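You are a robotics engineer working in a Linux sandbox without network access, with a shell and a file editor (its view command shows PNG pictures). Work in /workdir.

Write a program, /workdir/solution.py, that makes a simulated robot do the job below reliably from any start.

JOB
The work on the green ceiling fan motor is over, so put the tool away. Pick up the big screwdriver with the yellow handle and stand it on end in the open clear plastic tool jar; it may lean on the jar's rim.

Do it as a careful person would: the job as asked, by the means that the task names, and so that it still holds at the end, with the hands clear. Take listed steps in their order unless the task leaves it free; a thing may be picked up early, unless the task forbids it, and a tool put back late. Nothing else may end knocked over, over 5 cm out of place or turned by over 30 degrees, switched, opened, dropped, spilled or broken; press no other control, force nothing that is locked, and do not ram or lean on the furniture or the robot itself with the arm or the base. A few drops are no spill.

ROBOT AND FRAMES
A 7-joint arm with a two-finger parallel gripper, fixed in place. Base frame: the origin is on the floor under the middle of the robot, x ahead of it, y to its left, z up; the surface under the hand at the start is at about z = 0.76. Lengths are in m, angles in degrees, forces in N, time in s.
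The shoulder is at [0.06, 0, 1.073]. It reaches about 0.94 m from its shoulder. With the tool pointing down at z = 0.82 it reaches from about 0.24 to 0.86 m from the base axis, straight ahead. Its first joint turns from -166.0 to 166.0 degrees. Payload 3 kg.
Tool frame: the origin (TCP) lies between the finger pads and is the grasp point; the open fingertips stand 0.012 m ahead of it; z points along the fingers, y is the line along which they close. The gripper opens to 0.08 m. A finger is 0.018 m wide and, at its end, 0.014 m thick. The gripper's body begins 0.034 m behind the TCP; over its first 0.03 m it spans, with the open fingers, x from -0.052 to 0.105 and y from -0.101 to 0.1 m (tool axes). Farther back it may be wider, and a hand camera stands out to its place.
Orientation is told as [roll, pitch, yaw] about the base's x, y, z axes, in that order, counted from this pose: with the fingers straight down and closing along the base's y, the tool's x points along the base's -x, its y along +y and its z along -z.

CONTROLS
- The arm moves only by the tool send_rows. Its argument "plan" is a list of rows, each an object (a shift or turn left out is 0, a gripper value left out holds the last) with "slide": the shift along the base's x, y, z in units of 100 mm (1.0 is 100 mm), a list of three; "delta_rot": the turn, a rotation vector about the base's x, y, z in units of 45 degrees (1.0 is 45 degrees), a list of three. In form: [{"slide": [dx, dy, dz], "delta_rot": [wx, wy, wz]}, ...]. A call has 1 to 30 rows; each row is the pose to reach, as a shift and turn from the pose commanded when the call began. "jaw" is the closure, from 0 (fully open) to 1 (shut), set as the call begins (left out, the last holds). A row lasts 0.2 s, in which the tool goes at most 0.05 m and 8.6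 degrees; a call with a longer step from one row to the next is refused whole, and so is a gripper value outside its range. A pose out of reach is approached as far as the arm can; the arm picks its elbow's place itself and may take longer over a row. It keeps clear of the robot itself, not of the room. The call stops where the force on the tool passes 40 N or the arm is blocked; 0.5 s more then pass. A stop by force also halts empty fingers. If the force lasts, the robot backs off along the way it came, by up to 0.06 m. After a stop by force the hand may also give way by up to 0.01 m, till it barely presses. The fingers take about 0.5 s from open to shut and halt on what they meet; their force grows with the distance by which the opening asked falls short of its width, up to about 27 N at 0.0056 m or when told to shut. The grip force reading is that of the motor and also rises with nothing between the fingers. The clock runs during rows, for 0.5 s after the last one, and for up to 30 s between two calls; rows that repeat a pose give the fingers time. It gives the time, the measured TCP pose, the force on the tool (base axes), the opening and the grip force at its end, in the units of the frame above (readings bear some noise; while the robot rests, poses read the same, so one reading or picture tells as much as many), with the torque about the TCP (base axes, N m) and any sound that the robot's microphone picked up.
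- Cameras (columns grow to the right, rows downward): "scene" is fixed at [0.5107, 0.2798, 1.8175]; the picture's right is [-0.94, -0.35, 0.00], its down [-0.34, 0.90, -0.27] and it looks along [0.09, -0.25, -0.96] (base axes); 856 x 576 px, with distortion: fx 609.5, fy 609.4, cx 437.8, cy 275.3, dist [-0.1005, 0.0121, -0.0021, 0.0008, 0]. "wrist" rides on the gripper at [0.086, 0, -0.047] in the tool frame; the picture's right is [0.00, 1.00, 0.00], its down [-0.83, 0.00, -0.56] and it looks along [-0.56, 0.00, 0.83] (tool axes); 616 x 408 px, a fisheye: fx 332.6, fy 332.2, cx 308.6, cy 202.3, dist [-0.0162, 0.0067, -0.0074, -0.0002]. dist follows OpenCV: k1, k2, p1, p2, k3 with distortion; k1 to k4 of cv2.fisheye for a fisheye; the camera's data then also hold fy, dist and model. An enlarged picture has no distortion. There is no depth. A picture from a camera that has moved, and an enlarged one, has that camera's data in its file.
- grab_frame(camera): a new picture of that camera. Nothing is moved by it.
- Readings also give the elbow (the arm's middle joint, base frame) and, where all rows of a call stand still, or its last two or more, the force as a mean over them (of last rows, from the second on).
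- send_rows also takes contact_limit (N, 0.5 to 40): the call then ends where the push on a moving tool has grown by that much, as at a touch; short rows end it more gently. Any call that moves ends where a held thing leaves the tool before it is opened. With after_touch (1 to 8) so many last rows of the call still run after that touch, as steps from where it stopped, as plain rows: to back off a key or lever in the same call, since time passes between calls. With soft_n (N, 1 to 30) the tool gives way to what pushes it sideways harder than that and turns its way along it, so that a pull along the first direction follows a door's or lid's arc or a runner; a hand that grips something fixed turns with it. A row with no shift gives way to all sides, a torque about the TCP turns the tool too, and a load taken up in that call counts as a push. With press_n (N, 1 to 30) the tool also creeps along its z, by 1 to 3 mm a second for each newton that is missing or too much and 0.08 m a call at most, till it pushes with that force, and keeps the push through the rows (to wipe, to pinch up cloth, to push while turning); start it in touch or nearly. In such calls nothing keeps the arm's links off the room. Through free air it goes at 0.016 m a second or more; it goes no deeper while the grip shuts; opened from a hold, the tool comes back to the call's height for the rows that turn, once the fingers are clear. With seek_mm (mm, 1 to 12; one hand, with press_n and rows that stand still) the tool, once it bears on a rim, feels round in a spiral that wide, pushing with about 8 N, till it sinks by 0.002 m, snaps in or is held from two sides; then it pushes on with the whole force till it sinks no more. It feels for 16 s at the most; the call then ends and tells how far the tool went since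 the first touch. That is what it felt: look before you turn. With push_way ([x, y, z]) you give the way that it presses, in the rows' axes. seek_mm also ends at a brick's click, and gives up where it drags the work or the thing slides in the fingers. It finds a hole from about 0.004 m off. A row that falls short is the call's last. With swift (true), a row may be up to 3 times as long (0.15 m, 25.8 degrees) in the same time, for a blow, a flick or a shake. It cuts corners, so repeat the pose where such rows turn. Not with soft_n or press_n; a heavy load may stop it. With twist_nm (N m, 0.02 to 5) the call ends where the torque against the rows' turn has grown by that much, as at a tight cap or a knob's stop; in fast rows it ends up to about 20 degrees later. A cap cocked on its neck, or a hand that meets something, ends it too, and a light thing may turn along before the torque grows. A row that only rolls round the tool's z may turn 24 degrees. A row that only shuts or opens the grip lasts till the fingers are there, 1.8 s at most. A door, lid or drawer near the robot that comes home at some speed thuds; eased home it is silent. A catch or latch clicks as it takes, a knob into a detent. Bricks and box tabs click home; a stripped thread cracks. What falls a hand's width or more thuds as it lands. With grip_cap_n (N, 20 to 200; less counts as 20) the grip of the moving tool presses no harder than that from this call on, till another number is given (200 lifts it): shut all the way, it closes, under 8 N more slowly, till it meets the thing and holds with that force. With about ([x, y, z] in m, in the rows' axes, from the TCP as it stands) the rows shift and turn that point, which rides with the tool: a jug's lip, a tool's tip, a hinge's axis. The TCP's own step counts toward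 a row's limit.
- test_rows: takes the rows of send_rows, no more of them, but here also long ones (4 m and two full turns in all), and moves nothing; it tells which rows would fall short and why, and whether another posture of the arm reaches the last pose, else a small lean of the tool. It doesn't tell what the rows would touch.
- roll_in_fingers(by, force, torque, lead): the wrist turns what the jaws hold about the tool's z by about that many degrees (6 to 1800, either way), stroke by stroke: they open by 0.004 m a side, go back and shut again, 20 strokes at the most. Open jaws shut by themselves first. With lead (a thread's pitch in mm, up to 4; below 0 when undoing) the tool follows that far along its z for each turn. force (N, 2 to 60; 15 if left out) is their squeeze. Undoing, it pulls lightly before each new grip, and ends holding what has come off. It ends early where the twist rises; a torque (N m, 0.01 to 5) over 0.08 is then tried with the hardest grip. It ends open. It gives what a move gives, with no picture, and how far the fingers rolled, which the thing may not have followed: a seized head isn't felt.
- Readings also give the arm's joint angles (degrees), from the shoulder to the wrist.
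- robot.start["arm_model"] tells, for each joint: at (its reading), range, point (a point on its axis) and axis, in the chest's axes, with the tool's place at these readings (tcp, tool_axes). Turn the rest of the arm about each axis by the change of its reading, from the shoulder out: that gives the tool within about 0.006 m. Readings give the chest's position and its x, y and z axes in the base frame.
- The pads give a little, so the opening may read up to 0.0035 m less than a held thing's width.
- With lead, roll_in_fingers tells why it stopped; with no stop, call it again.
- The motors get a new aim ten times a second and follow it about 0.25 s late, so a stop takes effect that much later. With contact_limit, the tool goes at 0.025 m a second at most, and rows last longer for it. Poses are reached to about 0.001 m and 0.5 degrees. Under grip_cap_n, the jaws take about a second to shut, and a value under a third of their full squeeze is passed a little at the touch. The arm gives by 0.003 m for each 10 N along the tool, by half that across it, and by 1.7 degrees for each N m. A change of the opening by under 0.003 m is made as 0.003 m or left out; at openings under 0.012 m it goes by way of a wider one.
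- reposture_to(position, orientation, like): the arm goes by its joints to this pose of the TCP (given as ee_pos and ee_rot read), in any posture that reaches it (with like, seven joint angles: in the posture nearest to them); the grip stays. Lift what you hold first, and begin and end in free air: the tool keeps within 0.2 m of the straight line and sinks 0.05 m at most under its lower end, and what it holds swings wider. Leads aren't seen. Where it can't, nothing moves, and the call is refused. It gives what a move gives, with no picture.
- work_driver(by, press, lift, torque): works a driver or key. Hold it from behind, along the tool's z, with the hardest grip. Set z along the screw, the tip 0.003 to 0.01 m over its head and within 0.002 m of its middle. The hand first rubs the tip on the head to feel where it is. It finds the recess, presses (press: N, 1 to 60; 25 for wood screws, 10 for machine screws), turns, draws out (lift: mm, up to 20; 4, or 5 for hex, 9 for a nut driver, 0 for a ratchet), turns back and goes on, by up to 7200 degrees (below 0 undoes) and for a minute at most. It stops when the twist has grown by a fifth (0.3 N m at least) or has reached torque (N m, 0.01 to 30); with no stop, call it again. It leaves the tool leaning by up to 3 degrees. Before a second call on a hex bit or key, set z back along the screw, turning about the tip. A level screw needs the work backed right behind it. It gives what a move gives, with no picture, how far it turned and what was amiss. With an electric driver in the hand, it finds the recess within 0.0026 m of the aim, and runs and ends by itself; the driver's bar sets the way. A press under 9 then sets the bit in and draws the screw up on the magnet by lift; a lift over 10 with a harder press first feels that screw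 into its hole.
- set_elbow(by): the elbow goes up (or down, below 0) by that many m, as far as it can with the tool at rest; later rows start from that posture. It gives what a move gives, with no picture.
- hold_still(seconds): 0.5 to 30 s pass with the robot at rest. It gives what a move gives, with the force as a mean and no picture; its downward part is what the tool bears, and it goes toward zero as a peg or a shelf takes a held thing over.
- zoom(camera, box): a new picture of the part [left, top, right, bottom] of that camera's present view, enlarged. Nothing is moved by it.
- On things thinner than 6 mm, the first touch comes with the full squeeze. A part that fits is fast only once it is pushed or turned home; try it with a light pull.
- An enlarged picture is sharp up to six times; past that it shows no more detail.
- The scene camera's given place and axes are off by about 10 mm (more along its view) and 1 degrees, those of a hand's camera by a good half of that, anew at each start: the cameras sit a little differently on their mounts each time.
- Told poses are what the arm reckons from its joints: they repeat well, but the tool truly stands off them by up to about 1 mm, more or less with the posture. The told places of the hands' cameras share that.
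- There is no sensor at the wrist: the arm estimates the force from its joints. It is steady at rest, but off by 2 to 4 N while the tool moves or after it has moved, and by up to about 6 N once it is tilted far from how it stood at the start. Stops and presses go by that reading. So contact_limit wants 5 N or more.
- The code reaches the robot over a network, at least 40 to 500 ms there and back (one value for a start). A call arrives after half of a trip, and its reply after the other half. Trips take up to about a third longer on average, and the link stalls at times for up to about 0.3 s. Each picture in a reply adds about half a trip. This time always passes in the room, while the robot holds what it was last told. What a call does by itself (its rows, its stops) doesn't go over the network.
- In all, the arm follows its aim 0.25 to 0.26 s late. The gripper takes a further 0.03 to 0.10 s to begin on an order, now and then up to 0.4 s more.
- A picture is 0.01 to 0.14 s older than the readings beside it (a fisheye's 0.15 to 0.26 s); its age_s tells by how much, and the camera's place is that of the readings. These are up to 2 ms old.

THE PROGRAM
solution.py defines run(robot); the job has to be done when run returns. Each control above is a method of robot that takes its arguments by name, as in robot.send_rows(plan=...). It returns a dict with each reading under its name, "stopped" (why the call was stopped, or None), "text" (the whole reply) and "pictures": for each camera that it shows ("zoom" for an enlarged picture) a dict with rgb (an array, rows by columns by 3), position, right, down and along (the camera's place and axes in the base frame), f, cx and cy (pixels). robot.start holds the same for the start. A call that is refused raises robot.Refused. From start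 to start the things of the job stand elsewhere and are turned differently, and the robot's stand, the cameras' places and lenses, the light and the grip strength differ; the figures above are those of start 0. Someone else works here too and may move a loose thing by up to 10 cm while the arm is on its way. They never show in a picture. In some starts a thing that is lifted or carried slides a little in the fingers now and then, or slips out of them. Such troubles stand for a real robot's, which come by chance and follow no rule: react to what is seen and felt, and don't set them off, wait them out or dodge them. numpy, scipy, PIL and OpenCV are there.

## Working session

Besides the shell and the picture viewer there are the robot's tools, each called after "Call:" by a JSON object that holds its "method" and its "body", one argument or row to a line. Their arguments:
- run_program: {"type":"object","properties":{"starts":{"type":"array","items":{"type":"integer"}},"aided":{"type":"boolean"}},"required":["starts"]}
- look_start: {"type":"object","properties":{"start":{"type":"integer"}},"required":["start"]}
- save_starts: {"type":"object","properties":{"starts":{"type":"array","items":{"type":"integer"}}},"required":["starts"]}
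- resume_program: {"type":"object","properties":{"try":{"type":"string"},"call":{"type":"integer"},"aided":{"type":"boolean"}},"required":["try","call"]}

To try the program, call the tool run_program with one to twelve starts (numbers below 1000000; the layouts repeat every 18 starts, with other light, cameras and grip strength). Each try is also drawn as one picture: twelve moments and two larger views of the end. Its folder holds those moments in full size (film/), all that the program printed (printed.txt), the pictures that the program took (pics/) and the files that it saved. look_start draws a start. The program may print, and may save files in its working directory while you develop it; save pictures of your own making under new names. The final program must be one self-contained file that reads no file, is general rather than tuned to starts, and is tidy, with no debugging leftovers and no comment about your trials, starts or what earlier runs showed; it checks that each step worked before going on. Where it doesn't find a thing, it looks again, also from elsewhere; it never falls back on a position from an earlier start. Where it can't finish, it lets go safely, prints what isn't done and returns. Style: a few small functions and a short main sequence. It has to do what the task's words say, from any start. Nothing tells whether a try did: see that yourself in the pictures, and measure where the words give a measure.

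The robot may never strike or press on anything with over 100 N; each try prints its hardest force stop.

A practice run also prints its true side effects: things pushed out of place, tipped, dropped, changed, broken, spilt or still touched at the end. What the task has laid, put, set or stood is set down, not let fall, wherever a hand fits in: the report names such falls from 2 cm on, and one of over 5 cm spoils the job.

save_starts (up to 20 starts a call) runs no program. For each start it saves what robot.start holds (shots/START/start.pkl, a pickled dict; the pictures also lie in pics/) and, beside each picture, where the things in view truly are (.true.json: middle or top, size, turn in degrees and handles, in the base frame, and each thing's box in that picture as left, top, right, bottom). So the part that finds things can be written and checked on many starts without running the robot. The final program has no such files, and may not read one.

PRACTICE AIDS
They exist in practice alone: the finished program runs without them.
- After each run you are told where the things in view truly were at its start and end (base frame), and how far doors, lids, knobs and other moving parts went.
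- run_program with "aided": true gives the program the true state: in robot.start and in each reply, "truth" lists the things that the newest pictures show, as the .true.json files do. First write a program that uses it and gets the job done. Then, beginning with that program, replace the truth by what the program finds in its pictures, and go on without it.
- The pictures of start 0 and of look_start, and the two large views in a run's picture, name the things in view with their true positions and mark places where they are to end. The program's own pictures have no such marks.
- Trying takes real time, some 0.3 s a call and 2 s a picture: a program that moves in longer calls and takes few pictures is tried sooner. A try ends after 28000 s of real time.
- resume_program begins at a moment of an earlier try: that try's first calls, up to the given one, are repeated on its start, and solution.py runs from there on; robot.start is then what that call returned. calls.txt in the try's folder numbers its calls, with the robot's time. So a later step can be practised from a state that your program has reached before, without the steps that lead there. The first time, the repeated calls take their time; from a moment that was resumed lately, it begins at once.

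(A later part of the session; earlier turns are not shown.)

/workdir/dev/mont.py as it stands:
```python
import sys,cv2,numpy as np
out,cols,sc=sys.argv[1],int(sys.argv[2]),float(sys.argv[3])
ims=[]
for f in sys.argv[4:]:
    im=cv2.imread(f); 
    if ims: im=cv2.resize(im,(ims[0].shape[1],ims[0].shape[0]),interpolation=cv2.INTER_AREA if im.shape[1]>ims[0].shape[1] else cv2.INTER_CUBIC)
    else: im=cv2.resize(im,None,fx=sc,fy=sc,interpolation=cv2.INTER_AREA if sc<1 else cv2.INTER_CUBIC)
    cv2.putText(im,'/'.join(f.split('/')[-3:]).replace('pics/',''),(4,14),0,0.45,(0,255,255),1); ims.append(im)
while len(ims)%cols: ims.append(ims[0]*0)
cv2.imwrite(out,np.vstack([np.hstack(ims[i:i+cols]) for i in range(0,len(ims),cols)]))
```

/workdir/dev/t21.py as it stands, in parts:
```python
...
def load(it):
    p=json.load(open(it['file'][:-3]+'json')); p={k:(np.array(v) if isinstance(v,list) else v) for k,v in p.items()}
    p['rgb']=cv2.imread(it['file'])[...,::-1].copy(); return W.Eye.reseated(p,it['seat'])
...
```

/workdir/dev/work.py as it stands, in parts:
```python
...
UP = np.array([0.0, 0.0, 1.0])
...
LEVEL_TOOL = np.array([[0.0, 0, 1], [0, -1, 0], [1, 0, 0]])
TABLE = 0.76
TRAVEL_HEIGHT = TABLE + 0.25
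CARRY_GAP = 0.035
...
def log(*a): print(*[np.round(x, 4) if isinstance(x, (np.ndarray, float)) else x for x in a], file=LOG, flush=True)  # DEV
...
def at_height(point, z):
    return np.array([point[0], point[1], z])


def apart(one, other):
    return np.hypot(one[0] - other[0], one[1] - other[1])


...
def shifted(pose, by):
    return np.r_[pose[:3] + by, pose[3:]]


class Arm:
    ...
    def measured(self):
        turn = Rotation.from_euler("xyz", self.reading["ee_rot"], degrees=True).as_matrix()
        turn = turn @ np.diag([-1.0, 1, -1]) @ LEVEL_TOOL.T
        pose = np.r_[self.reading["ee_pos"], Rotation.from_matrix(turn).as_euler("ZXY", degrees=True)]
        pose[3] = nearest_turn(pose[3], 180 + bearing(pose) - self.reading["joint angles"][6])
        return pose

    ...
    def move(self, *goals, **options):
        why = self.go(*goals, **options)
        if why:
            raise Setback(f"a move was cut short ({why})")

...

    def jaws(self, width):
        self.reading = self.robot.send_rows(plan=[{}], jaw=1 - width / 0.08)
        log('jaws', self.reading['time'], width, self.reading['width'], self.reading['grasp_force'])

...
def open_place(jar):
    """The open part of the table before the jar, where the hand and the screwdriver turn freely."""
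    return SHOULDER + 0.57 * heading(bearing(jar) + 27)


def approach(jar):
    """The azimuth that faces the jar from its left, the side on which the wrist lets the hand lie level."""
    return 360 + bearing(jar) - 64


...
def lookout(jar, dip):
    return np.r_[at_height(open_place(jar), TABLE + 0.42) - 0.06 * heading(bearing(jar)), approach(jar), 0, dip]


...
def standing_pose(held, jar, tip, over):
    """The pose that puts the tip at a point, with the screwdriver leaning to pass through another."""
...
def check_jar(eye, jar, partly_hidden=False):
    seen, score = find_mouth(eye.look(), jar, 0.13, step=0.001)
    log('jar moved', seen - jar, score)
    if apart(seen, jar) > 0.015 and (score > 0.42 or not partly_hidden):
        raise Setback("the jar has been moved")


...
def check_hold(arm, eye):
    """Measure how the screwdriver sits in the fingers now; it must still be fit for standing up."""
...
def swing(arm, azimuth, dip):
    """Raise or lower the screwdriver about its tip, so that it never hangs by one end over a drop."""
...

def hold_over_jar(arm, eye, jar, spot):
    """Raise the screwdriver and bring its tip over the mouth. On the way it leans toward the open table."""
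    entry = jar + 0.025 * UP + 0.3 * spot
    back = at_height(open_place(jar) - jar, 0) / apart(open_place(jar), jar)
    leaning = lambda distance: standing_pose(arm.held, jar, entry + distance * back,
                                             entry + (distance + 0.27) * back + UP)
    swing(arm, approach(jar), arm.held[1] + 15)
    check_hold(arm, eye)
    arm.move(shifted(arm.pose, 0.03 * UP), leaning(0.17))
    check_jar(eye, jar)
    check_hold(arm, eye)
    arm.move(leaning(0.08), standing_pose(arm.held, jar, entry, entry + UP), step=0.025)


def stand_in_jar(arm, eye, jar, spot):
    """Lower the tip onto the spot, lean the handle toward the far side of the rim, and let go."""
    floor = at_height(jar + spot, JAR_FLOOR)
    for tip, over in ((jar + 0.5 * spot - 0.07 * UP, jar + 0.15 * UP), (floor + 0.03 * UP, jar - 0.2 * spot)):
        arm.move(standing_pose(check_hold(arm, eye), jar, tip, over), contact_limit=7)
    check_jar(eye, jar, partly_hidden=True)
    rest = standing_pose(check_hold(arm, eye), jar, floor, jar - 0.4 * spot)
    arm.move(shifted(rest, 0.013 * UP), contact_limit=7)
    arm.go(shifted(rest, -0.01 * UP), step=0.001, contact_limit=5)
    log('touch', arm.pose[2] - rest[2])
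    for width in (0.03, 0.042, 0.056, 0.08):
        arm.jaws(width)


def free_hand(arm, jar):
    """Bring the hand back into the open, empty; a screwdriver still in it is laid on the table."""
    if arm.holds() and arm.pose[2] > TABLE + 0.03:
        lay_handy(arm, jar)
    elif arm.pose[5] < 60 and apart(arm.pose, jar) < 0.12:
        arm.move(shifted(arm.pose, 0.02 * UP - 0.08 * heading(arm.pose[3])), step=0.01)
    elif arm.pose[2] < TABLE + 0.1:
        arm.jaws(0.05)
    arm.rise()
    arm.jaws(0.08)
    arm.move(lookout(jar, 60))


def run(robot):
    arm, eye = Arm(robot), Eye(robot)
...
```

```bash
cd /workdir && sed -n 340,385p dev/work.py
```

```text
def held_handle(pic, pose, last_slant):
    """How the handle sits in the fingers: the butt's place in the tool frame and the slant, or None.

    Seen end on, the outline says little of the slant; the last known one then prevails.
    """
    evidence, turn = handle_evidence(pic["rgb"]), tool_axes(pose)
    rings = np.array([[along, *(r * heading(a)[:2])] for along, r in PROFILE.T for a in range(0, 360, 10)])

    def cover(v):
        points = v[:3] / 1000 + rings @ [held_axis(v[3]), [0, 1, 0], held_axis(v[3] + 90)]
        hull = cv2.convexHull(np.int32(16 * project(pic, pose[:3] + points @ turn.T).clip(-2000, 2000)))
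        return cv2.fillConvexPoly(np.zeros_like(evidence), hull, 1, shift=4)

    def cost(v):
        return -np.vdot(cover(v), evidence) / (1 + ((v[3] - last_slant) / 60) ** 2)

    def fit(slant):
        guess = np.r_[-1000 * STANDING_GRIP[0] * held_axis(slant) + [0, 0, 3], slant]
        return minimize(cost, guess, method="Nelder-Mead",
                        options={"initial_simplex": guess + 3 * np.eye(5, 4), "xatol": 0.05, "fatol": 5})

    best = min(map(fit, (10, 17, 24, 38)), key=lambda f: f.fun)
    log('held', best.x, 'from butt', -best.x[:3] @ held_axis(best.x[3]), 'fill', -best.fun / max(cover(best.x).sum(), 1))
    fits = -best.fun > 0.75 * cover(best.x).sum() and abs(best.x[1]) < 8
    return (best.x[:3] / 1000, best.x[3]) if fits else None


# Finding the jar

def ring_kernel(r, radius):
    ring, inside, outside = (np.exp(-((r - k * radius) / 0.002) ** 2) for k in (1, 0.7, 1.25))
    return ring / ring.sum() - 0.5 * inside / inside.sum() - 0.5 * outside / outside.sum()


def find_mouth(pic, centre, half, step):
    """The best place for the jar's bright, colourless neck ring, and how well it shows there."""
    ridges = 0
    for z in (RIM - 0.014, RIM - 0.007, RIM):
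        rgb, points = plan_view(pic, centre, half + 0.07, step, z)
        bright = cv2.morphologyEx(blur(log_grey(rgb), 0.8), cv2.MORPH_TOPHAT, disc(0.026 / step))
        ridges = ridges + np.minimum(bright / 0.5, 1) / 3
    r = np.hypot(*np.mgrid[-0.07:0.0701:step, -0.07:0.0701:step])
    score = np.max([cv2.filter2D(ridges, -1, ring_kernel(r, RIM_RADIUS + d)) for d in (-0.002, 0, 0.002)], axis=0)
    coloured = np.ptp(rgb, axis=2) > 0.3 * rgb.max(axis=2)
    score -= 0.5 * cv2.filter2D(np.float32(coloured), -1, (r < 0.06) / (r < 0.06).sum())
```

```bash
cd /workdir && for s in 141 131 134; do echo == $s; grep -n -B4 -m2 -E "SETBACK.*(moved|cut short)" runs/028_start$s/log.txt | cut -c1-260; done; ls runs/028_start141/pics | wc -l; ls runs/028_start141
```

```text
== 141
273-held [26.249   0.0613 -3.2619 15.4447] from butt 26.1698 fill 0.9773
274-go 317.8 [  0.646    0.2306   1.1753 301.2287   4.7513   1.085 ] [-0.0003 -0.      0.0001 -0.2663  0.0665 -0.19  ] w 0.0224 F [0.1, 0.9, -1.1] q [22.4, 20.3, 22.6, 101.1, -89.4, 104.3, -54.2] None
275-mouth [0.911 0.086 0.94 ] 0.11915218
276-jar moved [0.097 0.017 0.   ] 0.11915218
277:SETBACK 317.8 the jar has been moved
--
309-held [27.4101 -0.0342 -4.5348 15.879 ] from butt 27.6049 fill 0.9749
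310-go 364.0 [  0.6475   0.2293   1.1741 301.2218   4.7804   1.5289] [ 0.0007  0.0004 -0.0002 -0.1867 -0.0311  0.0364] w 0.0224 F [-0.4, 1.8, -1.1] q [-77.9, -77.2, 85.0, 106.8, -10.9, 53.4, -87.6] None
311-mouth [0.909 0.088 0.94 ] 0.13489947
312-jar moved [0.094 0.019 0.   ] 0.13489947
313:SETBACK 364.0 the jar has been moved
== 131
268-go 350.0 [  0.5906   0.2204   0.7755 300.9878   0.     106.    ] [-0.0003  0.0007  0.0001  0.067  -0.1923 -0.0999] w 0.0451 F [-1.0, 0.6, 0.4] q [135.1, -73.5, -113.2, 112.5, -65.8, 55.7, -67.2] None
269-jaws 351.8 0 0.0224 38.6
270-held [26.9573  1.5476 -3.2745 15.7081] from butt 26.8371 fill 0.9645
271-go 355.8 [  0.5054   0.3625   0.9748 301.0779   0.      30.7081] [ 0.0237 -0.0391 -0.0173  0.0669  0.1379 12.8918] w 0.0224 F [0.7, -1.6, -2.5] q [163.8, -72.7, -89.9, 109.8, -98.4, 124.3, -35.0] None
272:SETBACK 355.8 a move was cut short (out of reach)
--
300-go 394.4 [  0.5931   0.2202   0.7755 300.6816   0.     106.    ] [ 0.0001  0.0001  0.0002  0.0454 -0.0963 -0.3   ] w 0.0451 F [-0.9, 0.2, 0.0] q [131.5, -84.4, -106.5, 111.4, -76.0, 65.1, -64.0] None
301-jaws 396.1 0 0.0224 39.2
302-held [26.4945  1.4209 -2.9649 15.4658] from butt 26.3257 fill 0.9648
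303-go 400.0 [  0.5086   0.3633   0.9753 301.0779   0.      30.4658] [ 0.0248 -0.0411 -0.0177 -0.1223 -0.1384 13.3341] w 0.0224 F [0.1, 0.6, -2.3] q [163.9, -69.0, -92.2, 109.0, -95.5, 121.0, -35.3] None
304:SETBACK 400.0 a move was cut short (out of reach)
== 134
324
calls.txt
film
film.png
log.txt
pics
printed.txt
solution.py
```

```bash
cd /workdir && grep -n -E "grab_frame|zoom" runs/028_start141/calls.txt | awk 'NR>0' | sed -n 1,200p | grep -n " 31[0-9]\." ; ls runs/028_start141/pics | sed -n 100,130p; head -5 runs/028_start141/calls.txt; grep -E "SETBACK|DROP" runs/028_start134/log.txt; cat runs/028_start134/printed.txt; grep -n -v None runs/028_start134/log.txt | grep "^[0-9]*:go" | cut -c1-260
```

```text
63:223:223 311.2 s zoom
64:225:225 315.1 s zoom
65:227:227 317.9 s grab_frame
198_wrist.png
201_wrist.json
201_wrist.png
206_zoom.json
206_zoom.png
208_zoom.json
208_zoom.png
215_wrist.json
215_wrist.png
218_scene.json
218_scene.png
220_wrist.json
220_wrist.png
223_wrist.json
223_wrist.png
224_zoom.json
224_zoom.png
226_wrist.json
226_wrist.png
230_wrist.json
230_wrist.png
232_wrist.json
232_wrist.png
245_wrist.json
245_wrist.png
248_wrist.json
248_wrist.png
250_wrist.json
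250_wrist.png
256_zoom.json
256_zoom.png
1 0.1 s grab_frame
2 6.0 s send_rows
3 7.6 s send_rows
4 7.7 s grab_frame
5 9.6 s send_rows
SETBACK 81.4 test drop
SETBACK 187.1 test drop
SETBACK 201.9 the screwdriver is out of reach
SETBACK 220.3 the screwdriver is out of reach
SETBACK 238.9 the screwdriver is out of reach
DROP t 1.07 d 0.166 h 0.20 -> (array([-0.05,  0.11]), 116)
DROP t 2.15 d 0.071 h 0.20 -> (array([0.01, 0.13]), 38)
Setback: the screwdriver is out of reach
Setback: the screwdriver is out of reach
Setback: the screwdriver is out of reach
Not done: the screwdriver does not stand in the jar.
29:go 50.8 [  0.5708   0.2567   0.7724 301.1533   0.      90.    ] [ 0.0001 -0.0002  0.0005  0.247  -0.2     0.1   ] w 0.0225 F [-0.1, 0.4, 0.4] q [24.4, 33.6, 2.1, 120.7, -2.4, 25.9, -93.2] stopped in row 2: the force on the tool changed by as much as was ask
```

```bash
cd /workdir && python3 - <<'P'
import re,glob,numpy as np
for d in sorted(glob.glob('runs/020_*')+glob.glob('runs/028_*')+glob.glob('runs/027_*')):
    t=open(d+'/log.txt').read()
    q=np.array([eval(x) for x in re.findall(r' q (\[.*?\])',t)])
    print(d,len(q),'min',q.min(0),'max',q.max(0))
P
```

```text
runs/020_start131 28 min [  24.5   -8.2  -54.3   80.6  -52.7   26.2 -150.4] max [ 95.7  48.3   3.7 121.8  34.2  88.6 -49.1]
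runs/020_start132 30 min [-26.6  -8.2   1.7  59.6 -87.3  26.2 -94.5] max [ 44.   46.9  51.5 132.3  -1.2 111.2 111.1]
runs/020_start133 156 min [ -27.7   -8.4  -52.    62.1  -75.2   22.8 -131.2] max [ 92.3  64.1  48.1 130.5  30.5 110.8  78.6]
runs/020_start134 28 min [  12.2   -8.2  -34.7   79.5  -68.9   25.8 -123.2] max [ 77.1  50.8  14.1 122.   19.8  96.8 -41.8]
runs/020_start135 30 min [   5.7   -9.   -36.7   52.5  -67.    26.1 -120. ] max [ 79.2  67.4  26.3 121.8  20.8  96.4  84.2]
runs/020_start136 72 min [  36.2   -8.9 -109.2   60.1  -37.6   27.7 -204.5] max [148.6  66.6  -2.1 121.5  42.6  85.3 -17.8]
runs/020_start137 38 min [  25.8   -8.   -56.4   80.1  -52.4   26.2 -150.5] max [ 96.8  48.6   5.  121.9  33.6  88.3 -49.4]
runs/020_start138 50 min [  28.4   -8.5 -108.    81.6  -49.8   24.8 -158.1] max [143.1  63.5  -1.2 121.1  46.2  84.6  31.4]
runs/020_start139 264 min [-131.3  -76.5   -3.9   71.8  -73.7   21.7 -144.2] max [ 29.3  53.7 144.1 135.1  72.3  97.5  90.3]
runs/020_start140 28 min [  13.8   -8.   -36.1   61.1  -59.8   25.6 -121.7] max [ 81.1  53.4   5.8 122.1  22.7  95.3 -47.1]
runs/020_start141 30 min [-30.7  -8.4   4.7  78.5 -90.3  27.3 -91.3] max [ 41.8  46.3  58.8 131.4  -2.  112.8 102.3]
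runs/020_start142 28 min [  -1.2   -8.9  -26.4   77.1  -73.6   25.9 -140.1] max [ 65.9  41.8  26.5 122.1  12.5 100.5 -42.8]
runs/027_start120 37 min [  15.   -10.2  -49.3   82.9  -58.9   27.4 -126.9] max [ 91.7  51.4  15.1 121.4  31.1  91.   82.5]
runs/027_start121 49 min [ -27.7   -8.3  -64.3   81.4  -73.4   20.8 -187.4] max [ 96.9  50.3  47.6 132.2  37.6 110.1  92.6]
runs/027_start123 84 min [  -4.3  -23.2  -23.1   27.2  -69.6   24.5 -156.3] max [ 61.7  84.3  24.5 132.5  14.7 103.8  91.5]
runs/027_start125 48 min [  18.3   -9.3 -106.9   62.9  -54.6   25.5 -138.5] max [139.3  69.6   5.4 122.   51.   93.2  79. ]
runs/027_start131 49 min [  24.   -11.7 -106.2   83.6  -53.1   23.4 -150.6] max [134.4  74.4   4.3 122.   55.5  88.5 -53.2]
runs/027_start132 75 min [ -32.2   -8.9  -26.8   61.2  -77.6   15.8 -116.5] max [ 71.5  53.9  58.  142.9  15.3 113.1 111.2]
runs/027_start134 52 min [  11.9  -23.4 -108.2   77.3  -62.    25.7 -135.3] max [143.2  77.1  14.2 121.9  46.3  96.6  78. ]
runs/027_start135 49 min [   5.6   -8.9 -109.4   51.7  -64.9   22.  -134.4] max [145.6  67.6  26.3 138.1  45.8  95.7  84.3]
runs/027_start141 36 min [-29.2 -10.2   4.7  80.4 -78.2  27.4 -91.7] max [ 42.8  45.8  57.  131.3   1.3 113.1 102.7]
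runs/027_start142 34 min [  -0.2   -8.9  -23.    81.7  -64.5   25.8 -140.2] max [ 66.5  42.   26.5 122.   13.7  99.8 -44.1]
runs/028_start120 248 min [-126.3  -83.4  -55.7   79.1  -87.5   17.5 -142.4] max [ 93.9  51.4 144.3 143.4  59.2 130.2  90.1]
runs/028_start123 247 min [-101.8  -36.1 -116.8   79.5  -87.7   24.5 -170.8] max [144.3  82.6 121.  136.9  69.1 129.5  91.2]
runs/028_start131 224 min [  24.2  -84.9 -128.5   85.3  -98.6   20.3 -150.9] max [163.9  55.5   4.2 141.   49.1 125.9 116.2]
runs/028_start134 58 min [  12.5  -24.3 -109.    78.7  -75.7   25.9 -135. ] max [145.   55.9  14.2 121.9  44.3  89.5 -47.1]
runs/028_start141 247 min [-125.6  -83.8    4.6   78.8  -91.4   15.8 -142.4] max [ 47.8  54.1 144.5 147.3  59.4 132.8 103.3]
runs/028_start142 115 min [  -0.3   -9.  -117.    66.7  -81.9   23.8 -148. ] max [140.8  83.4  26.7 133.3  81.1  94.   98.9]
```

```bash
cd /workdir && python3 dev/mont.py /tmp/m1.png 2 1.0 runs/028_start141/pics/226_wrist.png runs/028_start141/pics/230_wrist.png; ls runs/028_start141/pics | grep -E "^22|^23"; sed -n 220,232p runs/028_start141/calls.txt
```

```text
220_wrist.json
220_wrist.png
223_wrist.json
223_wrist.png
224_zoom.json
224_zoom.png
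226_wrist.json
226_wrist.png
230_wrist.json
230_wrist.png
232_wrist.json
232_wrist.png
220 307.2 s send_rows
221 310.2 s send_rows
222 311.2 s send_rows
223 311.2 s zoom
224 315.0 s send_rows
225 315.1 s zoom
226 317.8 s send_rows
227 317.9 s grab_frame
228 323.2 s send_rows
229 327.8 s send_rows
230 328.9 s send_rows
231 329.9 s send_rows
232 332.1 s send_rows
```

View /tmp/m1.png

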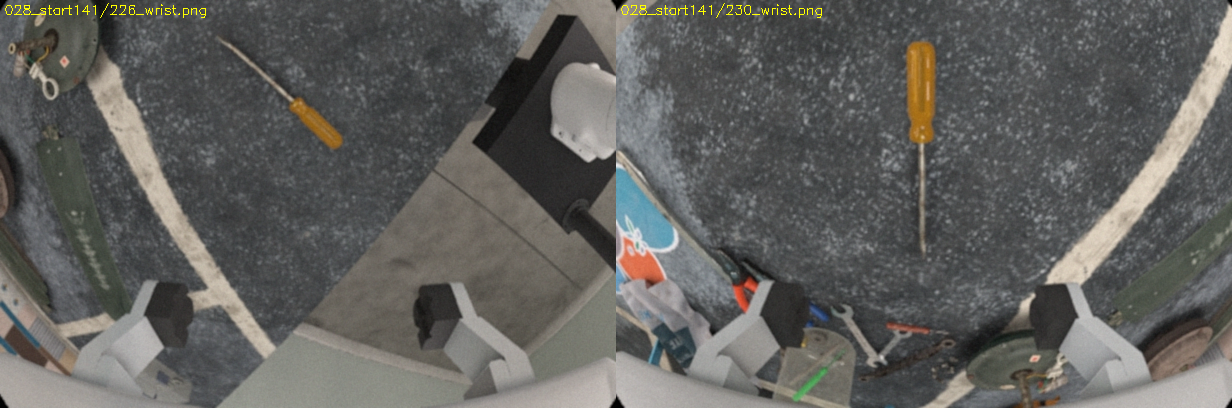

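```bash
cd /workdir && python3 - <<'P'
import json,glob,numpy as np
for s in (141,120,123,142):
  n=0
  for f in sorted(glob.glob(f'runs/028_start{s}/pics/*_wrist.json')):
    j=json.load(open(f)); p=np.array(j['position']); a=np.array(j['along'])
    if p[2]>1.22 and a[2]>-0.65: print(f,np.round(p,3),np.round(a,2)); n+=1
    if n>=1: break
P
```

```text
runs/028_start141/pics/260_wrist.json [0.616 0.267 1.262] [ 0.46 -0.68 -0.57]
runs/028_start120/pics/265_wrist.json [0.619 0.265 1.263] [ 0.46 -0.67 -0.58]
runs/028_start123/pics/265_wrist.json [0.617 0.265 1.261] [ 0.46 -0.68 -0.57]
runs/028_start142/pics/260_wrist.json [0.631 0.23  1.259] [ 0.42 -0.71 -0.56]
```

```bash
cd /workdir && python3 dev/mont.py /tmp/m1.png 2 1.0 runs/028_start141/pics/260_wrist.png runs/028_start142/pics/260_wrist.png
```

```text
(no output)
```

View /tmp/m1.png

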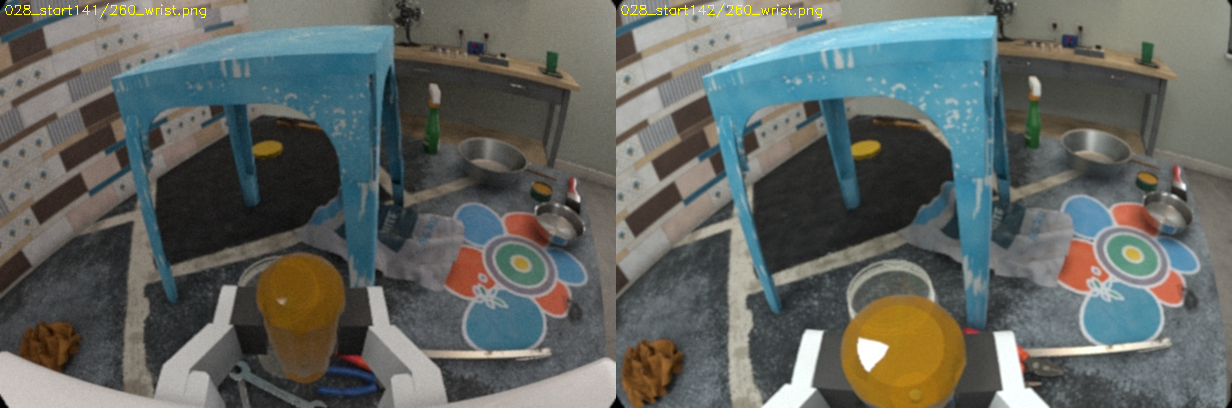

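```bash
cd /workdir && grep -E "^(go|jaws|grip|SETBACK)" runs/028_start134/log.txt | cut -c1-230 | sed -n 1,90p
```

```text
go 6.2 [  0.6082   0.2703   1.1457 301.7862   0.      48.5714] [ 0.0003  0.0002 -0.0007  0.1138  0.      0.0286] w 0.08 F [-1.8, -0.5, 2.3] q [30.0, 10.6, 8.9, 99.0, -43.4, 80.3, -71.6] None
go 7.7 [  0.7046   0.246    1.12   301.7862   0.      40.    ] [ 0.0003  0.0002 -0.0008 -0.2097  0.0644  0.1   ] w 0.08 F [-1.1, 0.1, 1.2] q [28.9, 24.5, 5.2, 85.7, -53.3, 79.4, -72.7] None
go 10.1 [  0.7648   0.1506   1.04   301.6201   0.      40.    ] [-0.0001 -0.0003  0.     -0.1436  0.0644  0.1   ] w 0.08 F [-1.8, -0.3, 1.9] q [21.2, 29.6, 1.1, 89.3, -56.8, 65.3, -71.9] None
go 12.8 [  0.7884   0.1123   1.04   301.6201   0.      40.    ] [-0.0008 -0.0001 -0.0004 -0.1436  0.0644  0.1   ] w 0.08 F [-1.6, 0.5, 1.7] q [18.3, 31.0, -0.2, 87.4, -57.0, 62.3, -74.7] None
go 17.5 [  0.4828   0.298    1.18   301.1533   0.      85.    ] [ 0.0003  0.0002 -0.0003  0.1645  0.1992 -0.1   ] w 0.08 F [0.1, -0.2, 1.4] q [24.9, -8.2, 11.3, 111.7, -3.6, 76.6, -84.4] None
grip (0.068, 0, 0) [  0.5863   0.4596   0.7734 349.9139   0.      90.    ]
go 29.4 [  0.5863   0.4596   1.01   349.9139   0.      88.    ] [ 0.0001 -0.0003 -0.0001 -0.1139  0.      0.2   ] w 0.08 F [0.4, -0.1, 1.3] q [30.1, 29.7, 14.2, 86.9, -9.4, 63.3, -123.3] None
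go 37.2 [  0.5887   0.46     0.8534 349.9392   0.      90.    ] [ 0.     -0.0002 -0.0008 -0.1385  0.1    -0.4   ] w 0.08 F [0.7, 0.6, 2.5] q [29.9, 42.4, 13.3, 90.3, -12.3, 48.4, -121.7] None
jaws 38.8 0.0448 0.0449 0.1
go 39.9 [  0.5874   0.4599   0.8234 349.9505   0.      90.    ] [ 0.0001 -0.0002 -0.0003 -0.151   0.3     0.1   ] w 0.0449 F [-0.9, -0.1, 0.2] q [29.9, 45.4, 13.2, 90.0, -12.7, 46.0, -121.6] None
go 43.1 [  0.5874   0.4599   0.7734 349.9505   0.      90.    ] [ 0.0001  0.0001 -0.0007 -0.151   0.3     0.1   ] w 0.0449 F [0.0, -0.5, 0.6] q [30.5, 51.0, 12.4, 88.2, -14.1, 42.2, -120.9] None
jaws 44.2 0 0.0225 37.9
go 48.1 [  0.5708   0.2567   0.8084 301.1533   0.      90.    ] [ 0.     -0.0006 -0.0003  0.247  -0.2     0.1   ] w 0.0225 F [0.4, 0.3, -0.4] q [24.4, 28.8, 2.1, 121.9, -1.8, 29.5, -93.6] None
go 49.5 [  0.5708   0.2567   0.7764 301.1533   0.      90.    ] [ 0.0003 -0.0003 -0.0001  0.247  -0.2     0.1   ] w 0.0225 F [0.3, 0.0, 0.4] q [24.4, 33.2, 2.1, 120.8, -2.3, 26.2, -93.2] None
go 50.8 [  0.5708   0.2567   0.7724 301.1533   0.      90.    ] [ 0.0001 -0.0002  0.0005  0.247  -0.2     0.1   ] w 0.0225 F [-0.1, 0.4, 0.4] q [24.4, 33.6, 2.1, 120.7, -2.4, 25.9, -93.2] stopped in row 2: the force on the tool ch
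jaws 51.9 0.05 0.0504 0.0
go 54.2 [  0.5709   0.2565   1.01   301.4003  -0.2     90.1   ] [ 0.0002 -0.0002  0.      0.      0.      0.    ] w 0.0504 F [-0.5, 0.1, 0.5] q [21.7, 7.8, 5.0, 118.0, -0.7, 54.4, -94.3] None
jaws 55.3 0.08 0.08 0.0
grip (0.027, 16, 0) [  0.5919   0.2219   0.7755 301.5885   0.     106.    ]
go 57.3 [  0.5919   0.2219   1.01   301.5885   0.      88.    ] [-0.0003 -0.0002  0.0003 -0.1989 -0.2998 -0.    ] w 0.08 F [-0.9, 1.2, 0.0] q [19.9, 8.4, 3.3, 117.2, -3.1, 54.4, -96.4] None
go 60.2 [  0.5921   0.2217   0.8555 301.408    0.     106.    ] [-0.0004 -0.0005 -0.0006  0.2471 -0.1923  0.0001] w 0.08 F [0.1, 1.4, 0.1] q [13.4, 25.1, 6.3, 118.4, 19.4, 42.0, -117.5] None
jaws 61.7 0.0448 0.0449 0.1
go 62.9 [  0.5922   0.2206   0.8255 301.5925   0.     106.    ] [-0.0002  0.0002 -0.0007  0.0623 -0.1923 -0.0999] w 0.0449 F [0.1, 1.1, 0.3] q [13.1, 28.8, 6.8, 118.0, 19.8, 38.8, -118.5] None
go 66.0 [  0.5922   0.2206   0.7755 301.5925   0.     106.    ] [-0.     -0.0003  0.0002  0.0623 -0.1923 -0.0999] w 0.0449 F [-0.2, -0.4, 1.3] q [12.5, 35.2, 7.6, 116.5, 20.2, 34.0, -120.0] None
jaws 67.3 0 0.0225 38.2
go 71.5 [  0.5043   0.3628   0.9764 301.1533   0.      30.6391] [-0.0006  0.0004  0.0001 -0.1672  0.0508 -0.1391] w 0.0225 F [-0.3, 0.5, 2.2] q [71.1, 26.3, -18.1, 105.9, -45.9, 82.0, -47.1] None
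go 74.8 [  0.652    0.2258   1.1748 301.1533   4.7486   1.2465] [ 0.0004  0.0001  0.0001 -0.1106  0.1748  0.0853] w 0.0225 F [-2.4, 0.8, 1.8] q [67.7, 21.9, -31.9, 101.1, -75.7, 89.5, -55.8] None
jaws 76.0 0.027 0.0265 0.1
jaws 77.1 0 0.0 26.1
jaws 78.4 0.08 0.08 0.1
go 81.4 [  0.4828   0.298    1.18   301.1533   0.      60.    ] [-0.0005  0.      0.0003  0.1467 -0.1732 -0.0002] w 0.08 F [0.4, 0.3, 1.3] q [69.6, -5.2, -22.7, 109.7, -30.8, 85.2, -68.8] None
SETBACK 81.4 test drop
jaws 82.7 0.08 0.08 0.1
go 83.8 [  0.4828   0.298    1.18   301.1533   0.      60.    ] [-0.0004 -0.0001  0.0003  0.1467 -0.1732 -0.0002] w 0.08 F [0.7, 0.2, 1.6] q [69.6, -5.2, -22.7, 109.6, -30.8, 85.2, -68.8] None
go 86.9 [  0.7046   0.246    1.12   301.7862   0.      40.    ] [-0.0003 -0.0006 -0.0006 -0.1452 -0.3865  0.0985] w 0.08 F [-1.2, 0.0, 1.7] q [58.3, 27.2, -32.5, 87.3, -38.0, 71.3, -79.6] None
go 90.1 [  0.7673   0.146    1.04   301.2287   0.      40.    ] [-0.0003  0.     -0.0002 -0.0524  0.0647  0.3   ] w 0.08 F [-1.4, 0.5, 2.6] q [49.1, 34.1, -35.4, 90.8, -36.9, 55.5, -80.5] None
go 92.8 [  0.7907   0.1075   1.04   301.2287   0.      40.    ] [-0.0002 -0.0003 -0.0002 -0.0524  0.0647  0.3   ] w 0.08 F [-1.8, 0.3, 1.9] q [44.6, 35.8, -35.3, 88.7, -36.3, 52.7, -83.5] None
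go 97.1 [  0.4832   0.2974   1.18   301.0712   0.      85.    ] [-0.0001 -0.0006  0.      0.2197 -0.0996 -0.2   ] w 0.08 F [-0.1, 0.5, 0.6] q [64.9, -8.9, -26.1, 111.4, -9.2, 77.6, -80.1] None
grip (0.13, 0, 0) [  0.7082   0.3034   0.7734 295.8728   0.      90.    ]
go 110.4 [  0.7082   0.3034   1.01   295.8728   0.      88.    ] [-0.0006 -0.0006 -0.0002  0.1272  0.     -0.1   ] w 0.08 F [-0.5, 0.8, 1.7] q [45.9, 36.0, -27.4, 79.9, 14.7, 67.8, -98.5] None
jaws 111.6 0.08 0.08 0.0
go 115.3 [  0.4947   0.2035   1.26   325.0858   0.      60.    ] [-0.0002 -0.0005  0.0001  0.0639 -0.0864 -0.2   ] w 0.08 F [-0.1, -1.1, 1.9] q [66.0, -24.3, -24.1, 118.2, -39.9, 79.9, -96.1] None
grip (0.17, 0, 0) [  0.6912   0.3362   0.7734 296.1442   0.      90.    ]
go 130.7 [  0.6912   0.3362   1.01   296.1442   0.      88.    ] [-0.0003 -0.0002 -0.0001 -0.0542 -0.2998  0.1   ] w 0.08 F [-1.0, 0.2, 0.5] q [49.1, 36.4, -27.9, 79.4, 15.3, 68.6, -95.9] None
jaws 131.9 0.08 0.08 0.0
grip (0.088, 0, 0) [  0.7249   0.269    0.7734 295.927    0.      90.    ]
go 136.9 [  0.7249   0.269    1.01   295.927    0.      88.    ] [ 0.0002 -0.0002 -0.0003  0.1631 -0.2998  0.1   ] w 0.08 F [-1.1, 1.2, 0.3] q [44.2, 37.2, -29.7, 78.7, 16.6, 68.8, -102.5] None
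go 144.5 [  0.7274   0.263    0.8534 295.8929   0.      90.    ] [-0.0001 -0.0003  0.0001  0.0078 -0.2     0.2   ] w 0.08 F [-1.3, 0.7, 1.5] q [40.3, 47.6, -24.2, 84.1, 22.4, 53.3, -106.3] None
jaws 146.0 0.0448 0.0449 0.0
go 147.1 [  0.7273   0.2625   0.8234 295.9645   0.      90.    ] [-0.0004 -0.0003  0.0003 -0.0638 -0.2     0.2   ] w 0.0449 F [-0.5, -0.4, 0.4] q [40.5, 50.7, -24.4, 83.6, 24.5, 51.1, -107.4] None
go 150.2 [  0.7273   0.2625   0.7734 295.9645   0.      90.    ] [-0.0001 -0.0002 -0.0003 -0.0641 -0.2     0.1   ] w 0.0449 F [0.0, -1.0, 1.0] q [38.7, 55.9, -22.0, 81.7, 25.2, 47.4, -107.6] None
jaws 151.3 0 0.0225 38.0
go 154.5 [  0.5608   0.2731   0.8084 301.0712   0.      90.    ] [-0.0001 -0.0003  0.0001  0.0288  0.      0.2   ] w 0.0225 F [0.3, 0.0, 0.2] q [53.5, 31.4, -23.7, 121.5, 24.0, 31.5, -108.9] None
go 155.8 [  0.5608   0.2731   0.7764 301.0712   0.      90.    ] [-0.0004 -0.0003  0.      0.0286  0.1     0.1   ] w 0.0225 F [-0.6, -1.1, -0.4] q [51.2, 35.5, -20.8, 120.3, 26.0, 28.4, -110.3] None
go 156.9 [  0.5608   0.2731   0.7724 301.0712   0.      90.    ] [-0.0006  0.0002  0.0007  0.0284  0.1     0.2   ] w 0.0225 F [-1.0, -0.9, 0.9] q [50.9, 35.9, -20.5, 120.2, 26.2, 28.2, -110.4] None
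jaws 157.9 0.05 0.0504 0.1
go 160.2 [  0.5608   0.2731   1.01   301.0712   0.      90.    ] [-0.0009  0.0004  0.0003  0.0284  0.1     0.2   ] w 0.0504 F [0.3, -0.1, 0.0] q [59.2, 8.6, -31.5, 118.5, 5.7, 54.2, -96.5] None
jaws 161.4 0.08 0.08 0.1
grip (0.027, 16, 0) [  0.5917   0.2217   0.7755 301.2805   0.     106.    ]
go 163.3 [  0.5917   0.2217   1.01   301.2805   0.      88.    ] [-0.     -0.0006  0.0002 -0.0805  0.      0.1   ] w 0.08 F [-0.2, 0.0, 0.5] q [55.1, 9.8, -33.2, 117.4, 4.3, 54.2, -101.3] None
go 165.6 [  0.5921   0.2216   0.8555 301.3738   0.     106.    ] [-0.0004 -0.0001 -0.0003  0.1159  0.3845  0.0004] w 0.08 F [0.2, -0.1, 0.4] q [42.0, 27.1, -23.3, 117.4, 37.2, 46.8, -129.0] None
jaws 167.2 0.0448 0.0449 0.2
go 168.3 [  0.592    0.2206   0.8255 301.3962   0.     106.    ] [-0.0006  0.     -0.0002  0.076   0.0961  0.1   ] w 0.0449 F [0.7, -0.5, 1.0] q [42.1, 31.1, -23.1, 116.6, 40.7, 45.2, -131.7] None
go 171.4 [  0.592    0.2206   0.7755 301.3962   0.     106.    ] [-0.0004  0.     -0.0002  0.076   0.0961  0.1   ] w 0.0449 F [0.6, 0.4, 0.2] q [39.3, 37.2, -19.4, 114.6, 44.3, 41.4, -135.0] None
jaws 172.5 0 0.0225 38.2
go 176.9 [  0.5052   0.3622   0.9755 301.0712   0.      30.8972] [-0.0007  0.0001  0.0003  0.2     0.1033  0.2027] w 0.0225 F [-0.2, -0.6, 0.4] q [109.6, 46.9, -65.3, 109.0, -15.7, 67.4, -66.6] None
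go 180.8 [  0.7309   0.157    1.1759 301.0712   4.0691   3.5229] [-0.0002 -0.0007  0.0004  0.106  -0.2851  0.1907] w 0.0225 F [-1.4, 0.3, 1.3] q [85.9, 54.7, -81.0, 98.5, -39.1, 52.8, -73.6] None
jaws 181.9 0.027 0.0265 0.0
jaws 183.1 0 0.0 26.0
jaws 184.4 0.08 0.08 0.0
go 187.1 [  0.4832   0.2974   1.18   301.0712   0.      60.    ] [-0.0008  0.0002  0.0007  0.0288  0.      0.1   ] w 0.08 F [-0.4, -1.0, 0.6] q [145.0, 20.8, -109.0, 111.3, -10.4, 77.9, -84.2] None
SETBACK 187.1 test drop
jaws 188.4 0.08 0.08 0.1
go 189.5 [  0.4832   0.2974   1.18   301.0712   0.      60.    ] [-0.0005  0.0002  0.0009 -0.0712  0.      0.1   ] w 0.08 F [-0.4, -1.0, 0.6] q [144.9, 20.8, -108.9, 111.2, -10.4, 77.9, -84.2] None
go 192.6 [  0.7046   0.246    1.12   301.7862   0.      40.    ] [-0.0006 -0.0004  0.      0.0903  0.0644  0.1   ] w 0.08 F [-0.4, -0.2, 1.8] q [80.9, 41.2, -66.0, 89.4, -13.8, 63.5, -92.1] None
go 194.9 [  0.7673   0.146    1.04   301.2287   0.      40.    ] [ 0.0001 -0.0005  0.0001  0.0713  0.     -0.    ] w 0.08 F [-0.7, -0.1, 1.3] q [67.2, 47.1, -61.4, 92.5, -11.7, 48.9, -94.2] None
go 197.7 [  0.7907   0.1075   1.04   301.2287   0.      40.    ] [-0.0001 -0.0005  0.0002  0.0713  0.     -0.    ] w 0.08 F [-1.4, -0.2, 2.1] q [62.0, 48.4, -60.8, 90.5, -10.2, 46.4, -97.5] None
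go 201.9 [  0.4829   0.2979   1.18   301.1465   0.      85.    ] [-0.0002 -0.0006  0.0002  0.1706  0.1993  0.1   ] w 0.08 F [0.0, -0.2, 0.6] q [109.8, -21.0, -63.2, 110.8, -23.7, 81.2, -68.7] None
SETBACK 201.9 the screwdriver is out of reach
jaws 206.1 0.08 0.08 0.0
go 207.8 [  0.4829   0.2979   1.18   301.1465   0.      60.    ] [0.0001 0.0003 0.0002 0.0526 0.1737 0.2998] w 0.08 F [-0.2, 0.2, 0.7] q [107.8, -9.4, -57.8, 109.2, -35.8, 87.8, -64.8] None
go 210.8 [  0.7046   0.246    1.12   301.7862   0.      40.    ] [-0.0002 -0.0004  0.     -0.1157 -0.1932  0.0996] w 0.08 F [0.0, 0.4, 1.5] q [77.1, 37.3, -59.6, 88.6, -19.8, 65.3, -88.8] None
go 213.4 [  0.7673   0.146    1.04   301.2287   0.      40.    ] [-0.0007  0.0003  0.0005  0.0713 -0.      0.3   ] w 0.08 F [-0.1, -1.1, 1.2] q [64.2, 43.4, -56.5, 92.2, -17.7, 50.1, -90.8] None
go 216.1 [  0.7907   0.1075   1.04   301.2287   0.      40.    ] [-0.0008  0.0003  0.0001  0.0713 -0.      0.3   ] w 0.08 F [-2.4, -1.0, 1.9] q [58.6, 44.5, -55.1, 90.1, -17.4, 47.6, -93.4] None
go 220.3 [  0.4832   0.2974   1.18   301.0712   0.      85.    ] [-0.0004 -0.0002  0.0002  0.0288  0.      0.3   ] w 0.08 F [-0.7, 0.0, 1.2] q [97.6, -14.7, -54.7, 111.1, -16.9, 79.1, -73.8] None
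SETBACK 220.3 the screwdriver is out of reach
jaws 224.7 0.08 0.08 0.2
go 226.4 [  0.4832   0.2974   1.18   301.0712   0.      60.    ] [-0.0005 -0.0003  0.0007 -0.0208 -0.0869  0.3   ] w 0.08 F [0.1, -0.1, 1.1] q [96.0, -7.2, -47.5, 109.3, -33.5, 86.8, -66.6] None
go 229.5 [  0.7046   0.246    1.12   301.7862   0.      40.    ] [-0.0007  0.0004  0.0001  0.2606 -0.1286 -0.0002] w 0.08 F [-0.4, 0.4, 1.3] q [72.4, 33.1, -52.0, 88.6, -26.6, 66.6, -85.3] None
go 231.8 [  0.7673   0.146    1.04   301.2287   0.      40.    ] [ 0.0002 -0.0001  0.0009 -0.0287  0.      0.    ] w 0.08 F [-0.9, 0.1, 2.6] q [60.4, 40.3, -50.9, 91.7, -24.1, 51.5, -87.2] None
```

```bash
cd /workdir && cp dev/work.py dev/work_v3.py && python3 - <<'P'
s=open('dev/work.py').read()
old=s[s.index('def hold_over_jar'):s.index('def stand_in_jar')]
new='''def hold_over_jar(arm, eye, jar, spot):
    """Raise the screwdriver and bring its tip over the mouth; past the tools it leans away from them."""
    entry = jar + 0.025 * UP + 0.3 * spot
    back = at_height(open_place(jar) - jar, 0) / apart(open_place(jar), jar)

    def before_jar(distance, lean):
        tip = entry + distance * back
        return standing_pose(arm.held, jar, tip, tip + UP + np.tan(np.radians(lean)) * back)

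    swing(arm, approach(jar), arm.held[1] + 15)
    check_hold(arm, eye)
    arm.move(shifted(arm.pose, 0.03 * UP), before_jar(0.26, 0))
    check_jar(eye, jar)
    check_hold(arm, eye)
    arm.move(before_jar(0.17, 15), before_jar(0.08, 15), before_jar(0, 0), step=0.025)


'''
s=s.replace(old,new)
s=s.replace('''    def jaws(self, width):
''','''    def unwind(self):
        """Bring the elbow back up if the arm has wound round its shoulder. Needs free air all round."""
        if abs(self.reading["joint angles"][2]) > 45:
            self.reading = self.robot.reposture_to(position=self.reading["ee_pos"], orientation=self.reading["ee_rot"],
                                                   like=ELBOW_UP)
            self.pose = self.measured()
            log('unwound', self.reading['time'], self.pose, self.reading['joint angles'], self.reading['stopped'])

    def jaws(self, width):
''')
s=s.replace("self.reading['width'], self.reading['grasp_force'])","self.reading['width'], self.reading['grasp_force'], self.reading['contact_force'], self.reading['stopped'])")
s=s.replace('''    arm.move(lookout(jar, 60))

''','''    arm.move(lookout(jar, 60))
    arm.unwind()

''')
s=s.replace('''TABLE = 0.76
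''','''ELBOW_UP = [30, -10, 0, 110, -30, 85, -70]
TABLE = 0.76
''',1)
open('dev/work.py','w').write(s)
P
cp dev/work.py solution.py; grep -n "unwind" solution.py; awk '$2>350 && $2<385' runs/028_start131/calls.txt
```

```text
139:    def unwind(self):
715:    arm.unwind()
221 351.8 s send_rows
222 352.1 s zoom
223 355.8 s send_rows
224 357.7 s send_rows
225 361.1 s send_rows
226 362.5 s send_rows
227 363.7 s send_rows
228 366.0 s send_rows
229 367.2 s send_rows
230 369.7 s send_rows
231 370.0 s grab_frame
232 372.9 s send_rows
233 373.2 s grab_frame
234 375.4 s send_rows
235 378.1 s send_rows
236 378.4 s grab_frame
237 378.9 s zoom
238 382.6 s send_rows
239 382.8 s grab_frame
240 383.2 s grab_frame
241 383.8 s test_rows
```

Call:
{"method": "resume_program", "body": {
  "try": "028_start131",
  "call": 233
}}

```text
start 131: the program ran to its end; ended at 496 s after 74 calls; force stops 0; side effects: big screwdriver was dropped, not set down; picture: runs/029_start131/film.png
truly, at the start (base frame, m): yellow screwdriver middle [0.543, 0.331, 0.772], turned -176.0 degrees; plastic jar middle [0.815, 0.067, 0.85], turned -90.0 degrees
truly, at the end (base frame, m): yellow screwdriver middle [0.819, 0.064, 0.874], turned 73.0 degrees; plastic jar middle [0.816, 0.067, 0.85], turned -90.0 degrees; small screwdriver middle [0.792, 0.248, 0.765], turned 64.0 degrees; green screwdriver middle [0.825, 0.069, 0.814], turned 103.0 degrees; cover screw middle [0.892, 0.308, 0.801], turned -90.0 degrees; big spanner middle [0.796, 0.148, 0.766], turned -177.0 degrees; centre punch middle [0.81, 0.065, 0.802], turned 104.0 degrees; small spanner middle [0.831, 0.185, 0.762], turned 138.0 degrees; brown wire middle [0.885, 0.416, 0.828]; blue pliers middle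 [0.671, 0.072, 0.766], turned -159.0 degrees; yellow wire middle [0.893, 0.417, 0.828]; blue pliers handle middle [0.686, 0.06, 0.766], turned to 0.0 degrees (shut 0.0, open 32.0); old bearing middle [0.782, 0.075, 0.769], turned -90.0 degrees; ring spanner middle [0.884, 0.191, 0.767], turned -62.0 degrees; hex screw middle [0.897, 0.282, 0.764], turned 145.0 degrees; green motor shaft middle [0.893, 0.392, 0.794], turned to -0.0 degrees (shut 0.0, open 360.0)
truly, parts that move: blue pliers handle turns from 0 (shut) to 32 (open) degrees: 0 at the start, 0 to 0 on the way, 0 at the end; green motor shaft turns from 0 (shut) to 360 (open) degrees: -0 at the start, -0 to -0 on the way, -0 at the end; red pliers handle turns from 0 (shut) to 32 (open) degrees: -0 at the start, -0 to -0 on the way, -0 at the end
Setback: a move was cut short (out of reach)
The screwdriver stands in the jar.
```

```bash
cd /workdir && grep -E "^(unwound|SETBACK|jar moved|touch)" runs/029_start131/log.txt | cut -c1-230; grep -A3 unwound runs/029_start131/log.txt | cut -c1-250
```

```text
SETBACK 404.9 a move was cut short (out of reach)
unwound 422.4 [  0.4832   0.2983   1.1806 301.1      0.      60.2   ] [40.1, -4.7, 5.5, 109.7, -28.5, 84.0, -70.3] None
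jar moved [-0.004  0.003  0.   ] 0.66455686
jar moved [0.094 0.023 0.   ] 0.24144527
touch -0.0003
unwound 422.4 [  0.4832   0.2983   1.1806 301.1      0.      60.2   ] [40.1, -4.7, 5.5, 109.7, -28.5, 84.0, -70.3] None
mouth [0.8  0.07 0.94] 0.73153216
go 425.6 [  0.6958   0.2407   1.12   301.4038   0.      40.    ] [-0.0004 -0.0006 -0.001   0.0962  0.     -0.    ] w 0.0801 F [1.4, -1.3, 0.4] q [33.7, 22.2, -1.0, 89.1, -51.3, 77.4, -72.7] None
seat [-0.0013  0.0004 -0.0011  0.0053 -0.0046 -0.0053] [369, 186, 188, 73, 71, 369, 372, 198, 48] 0.3007
```

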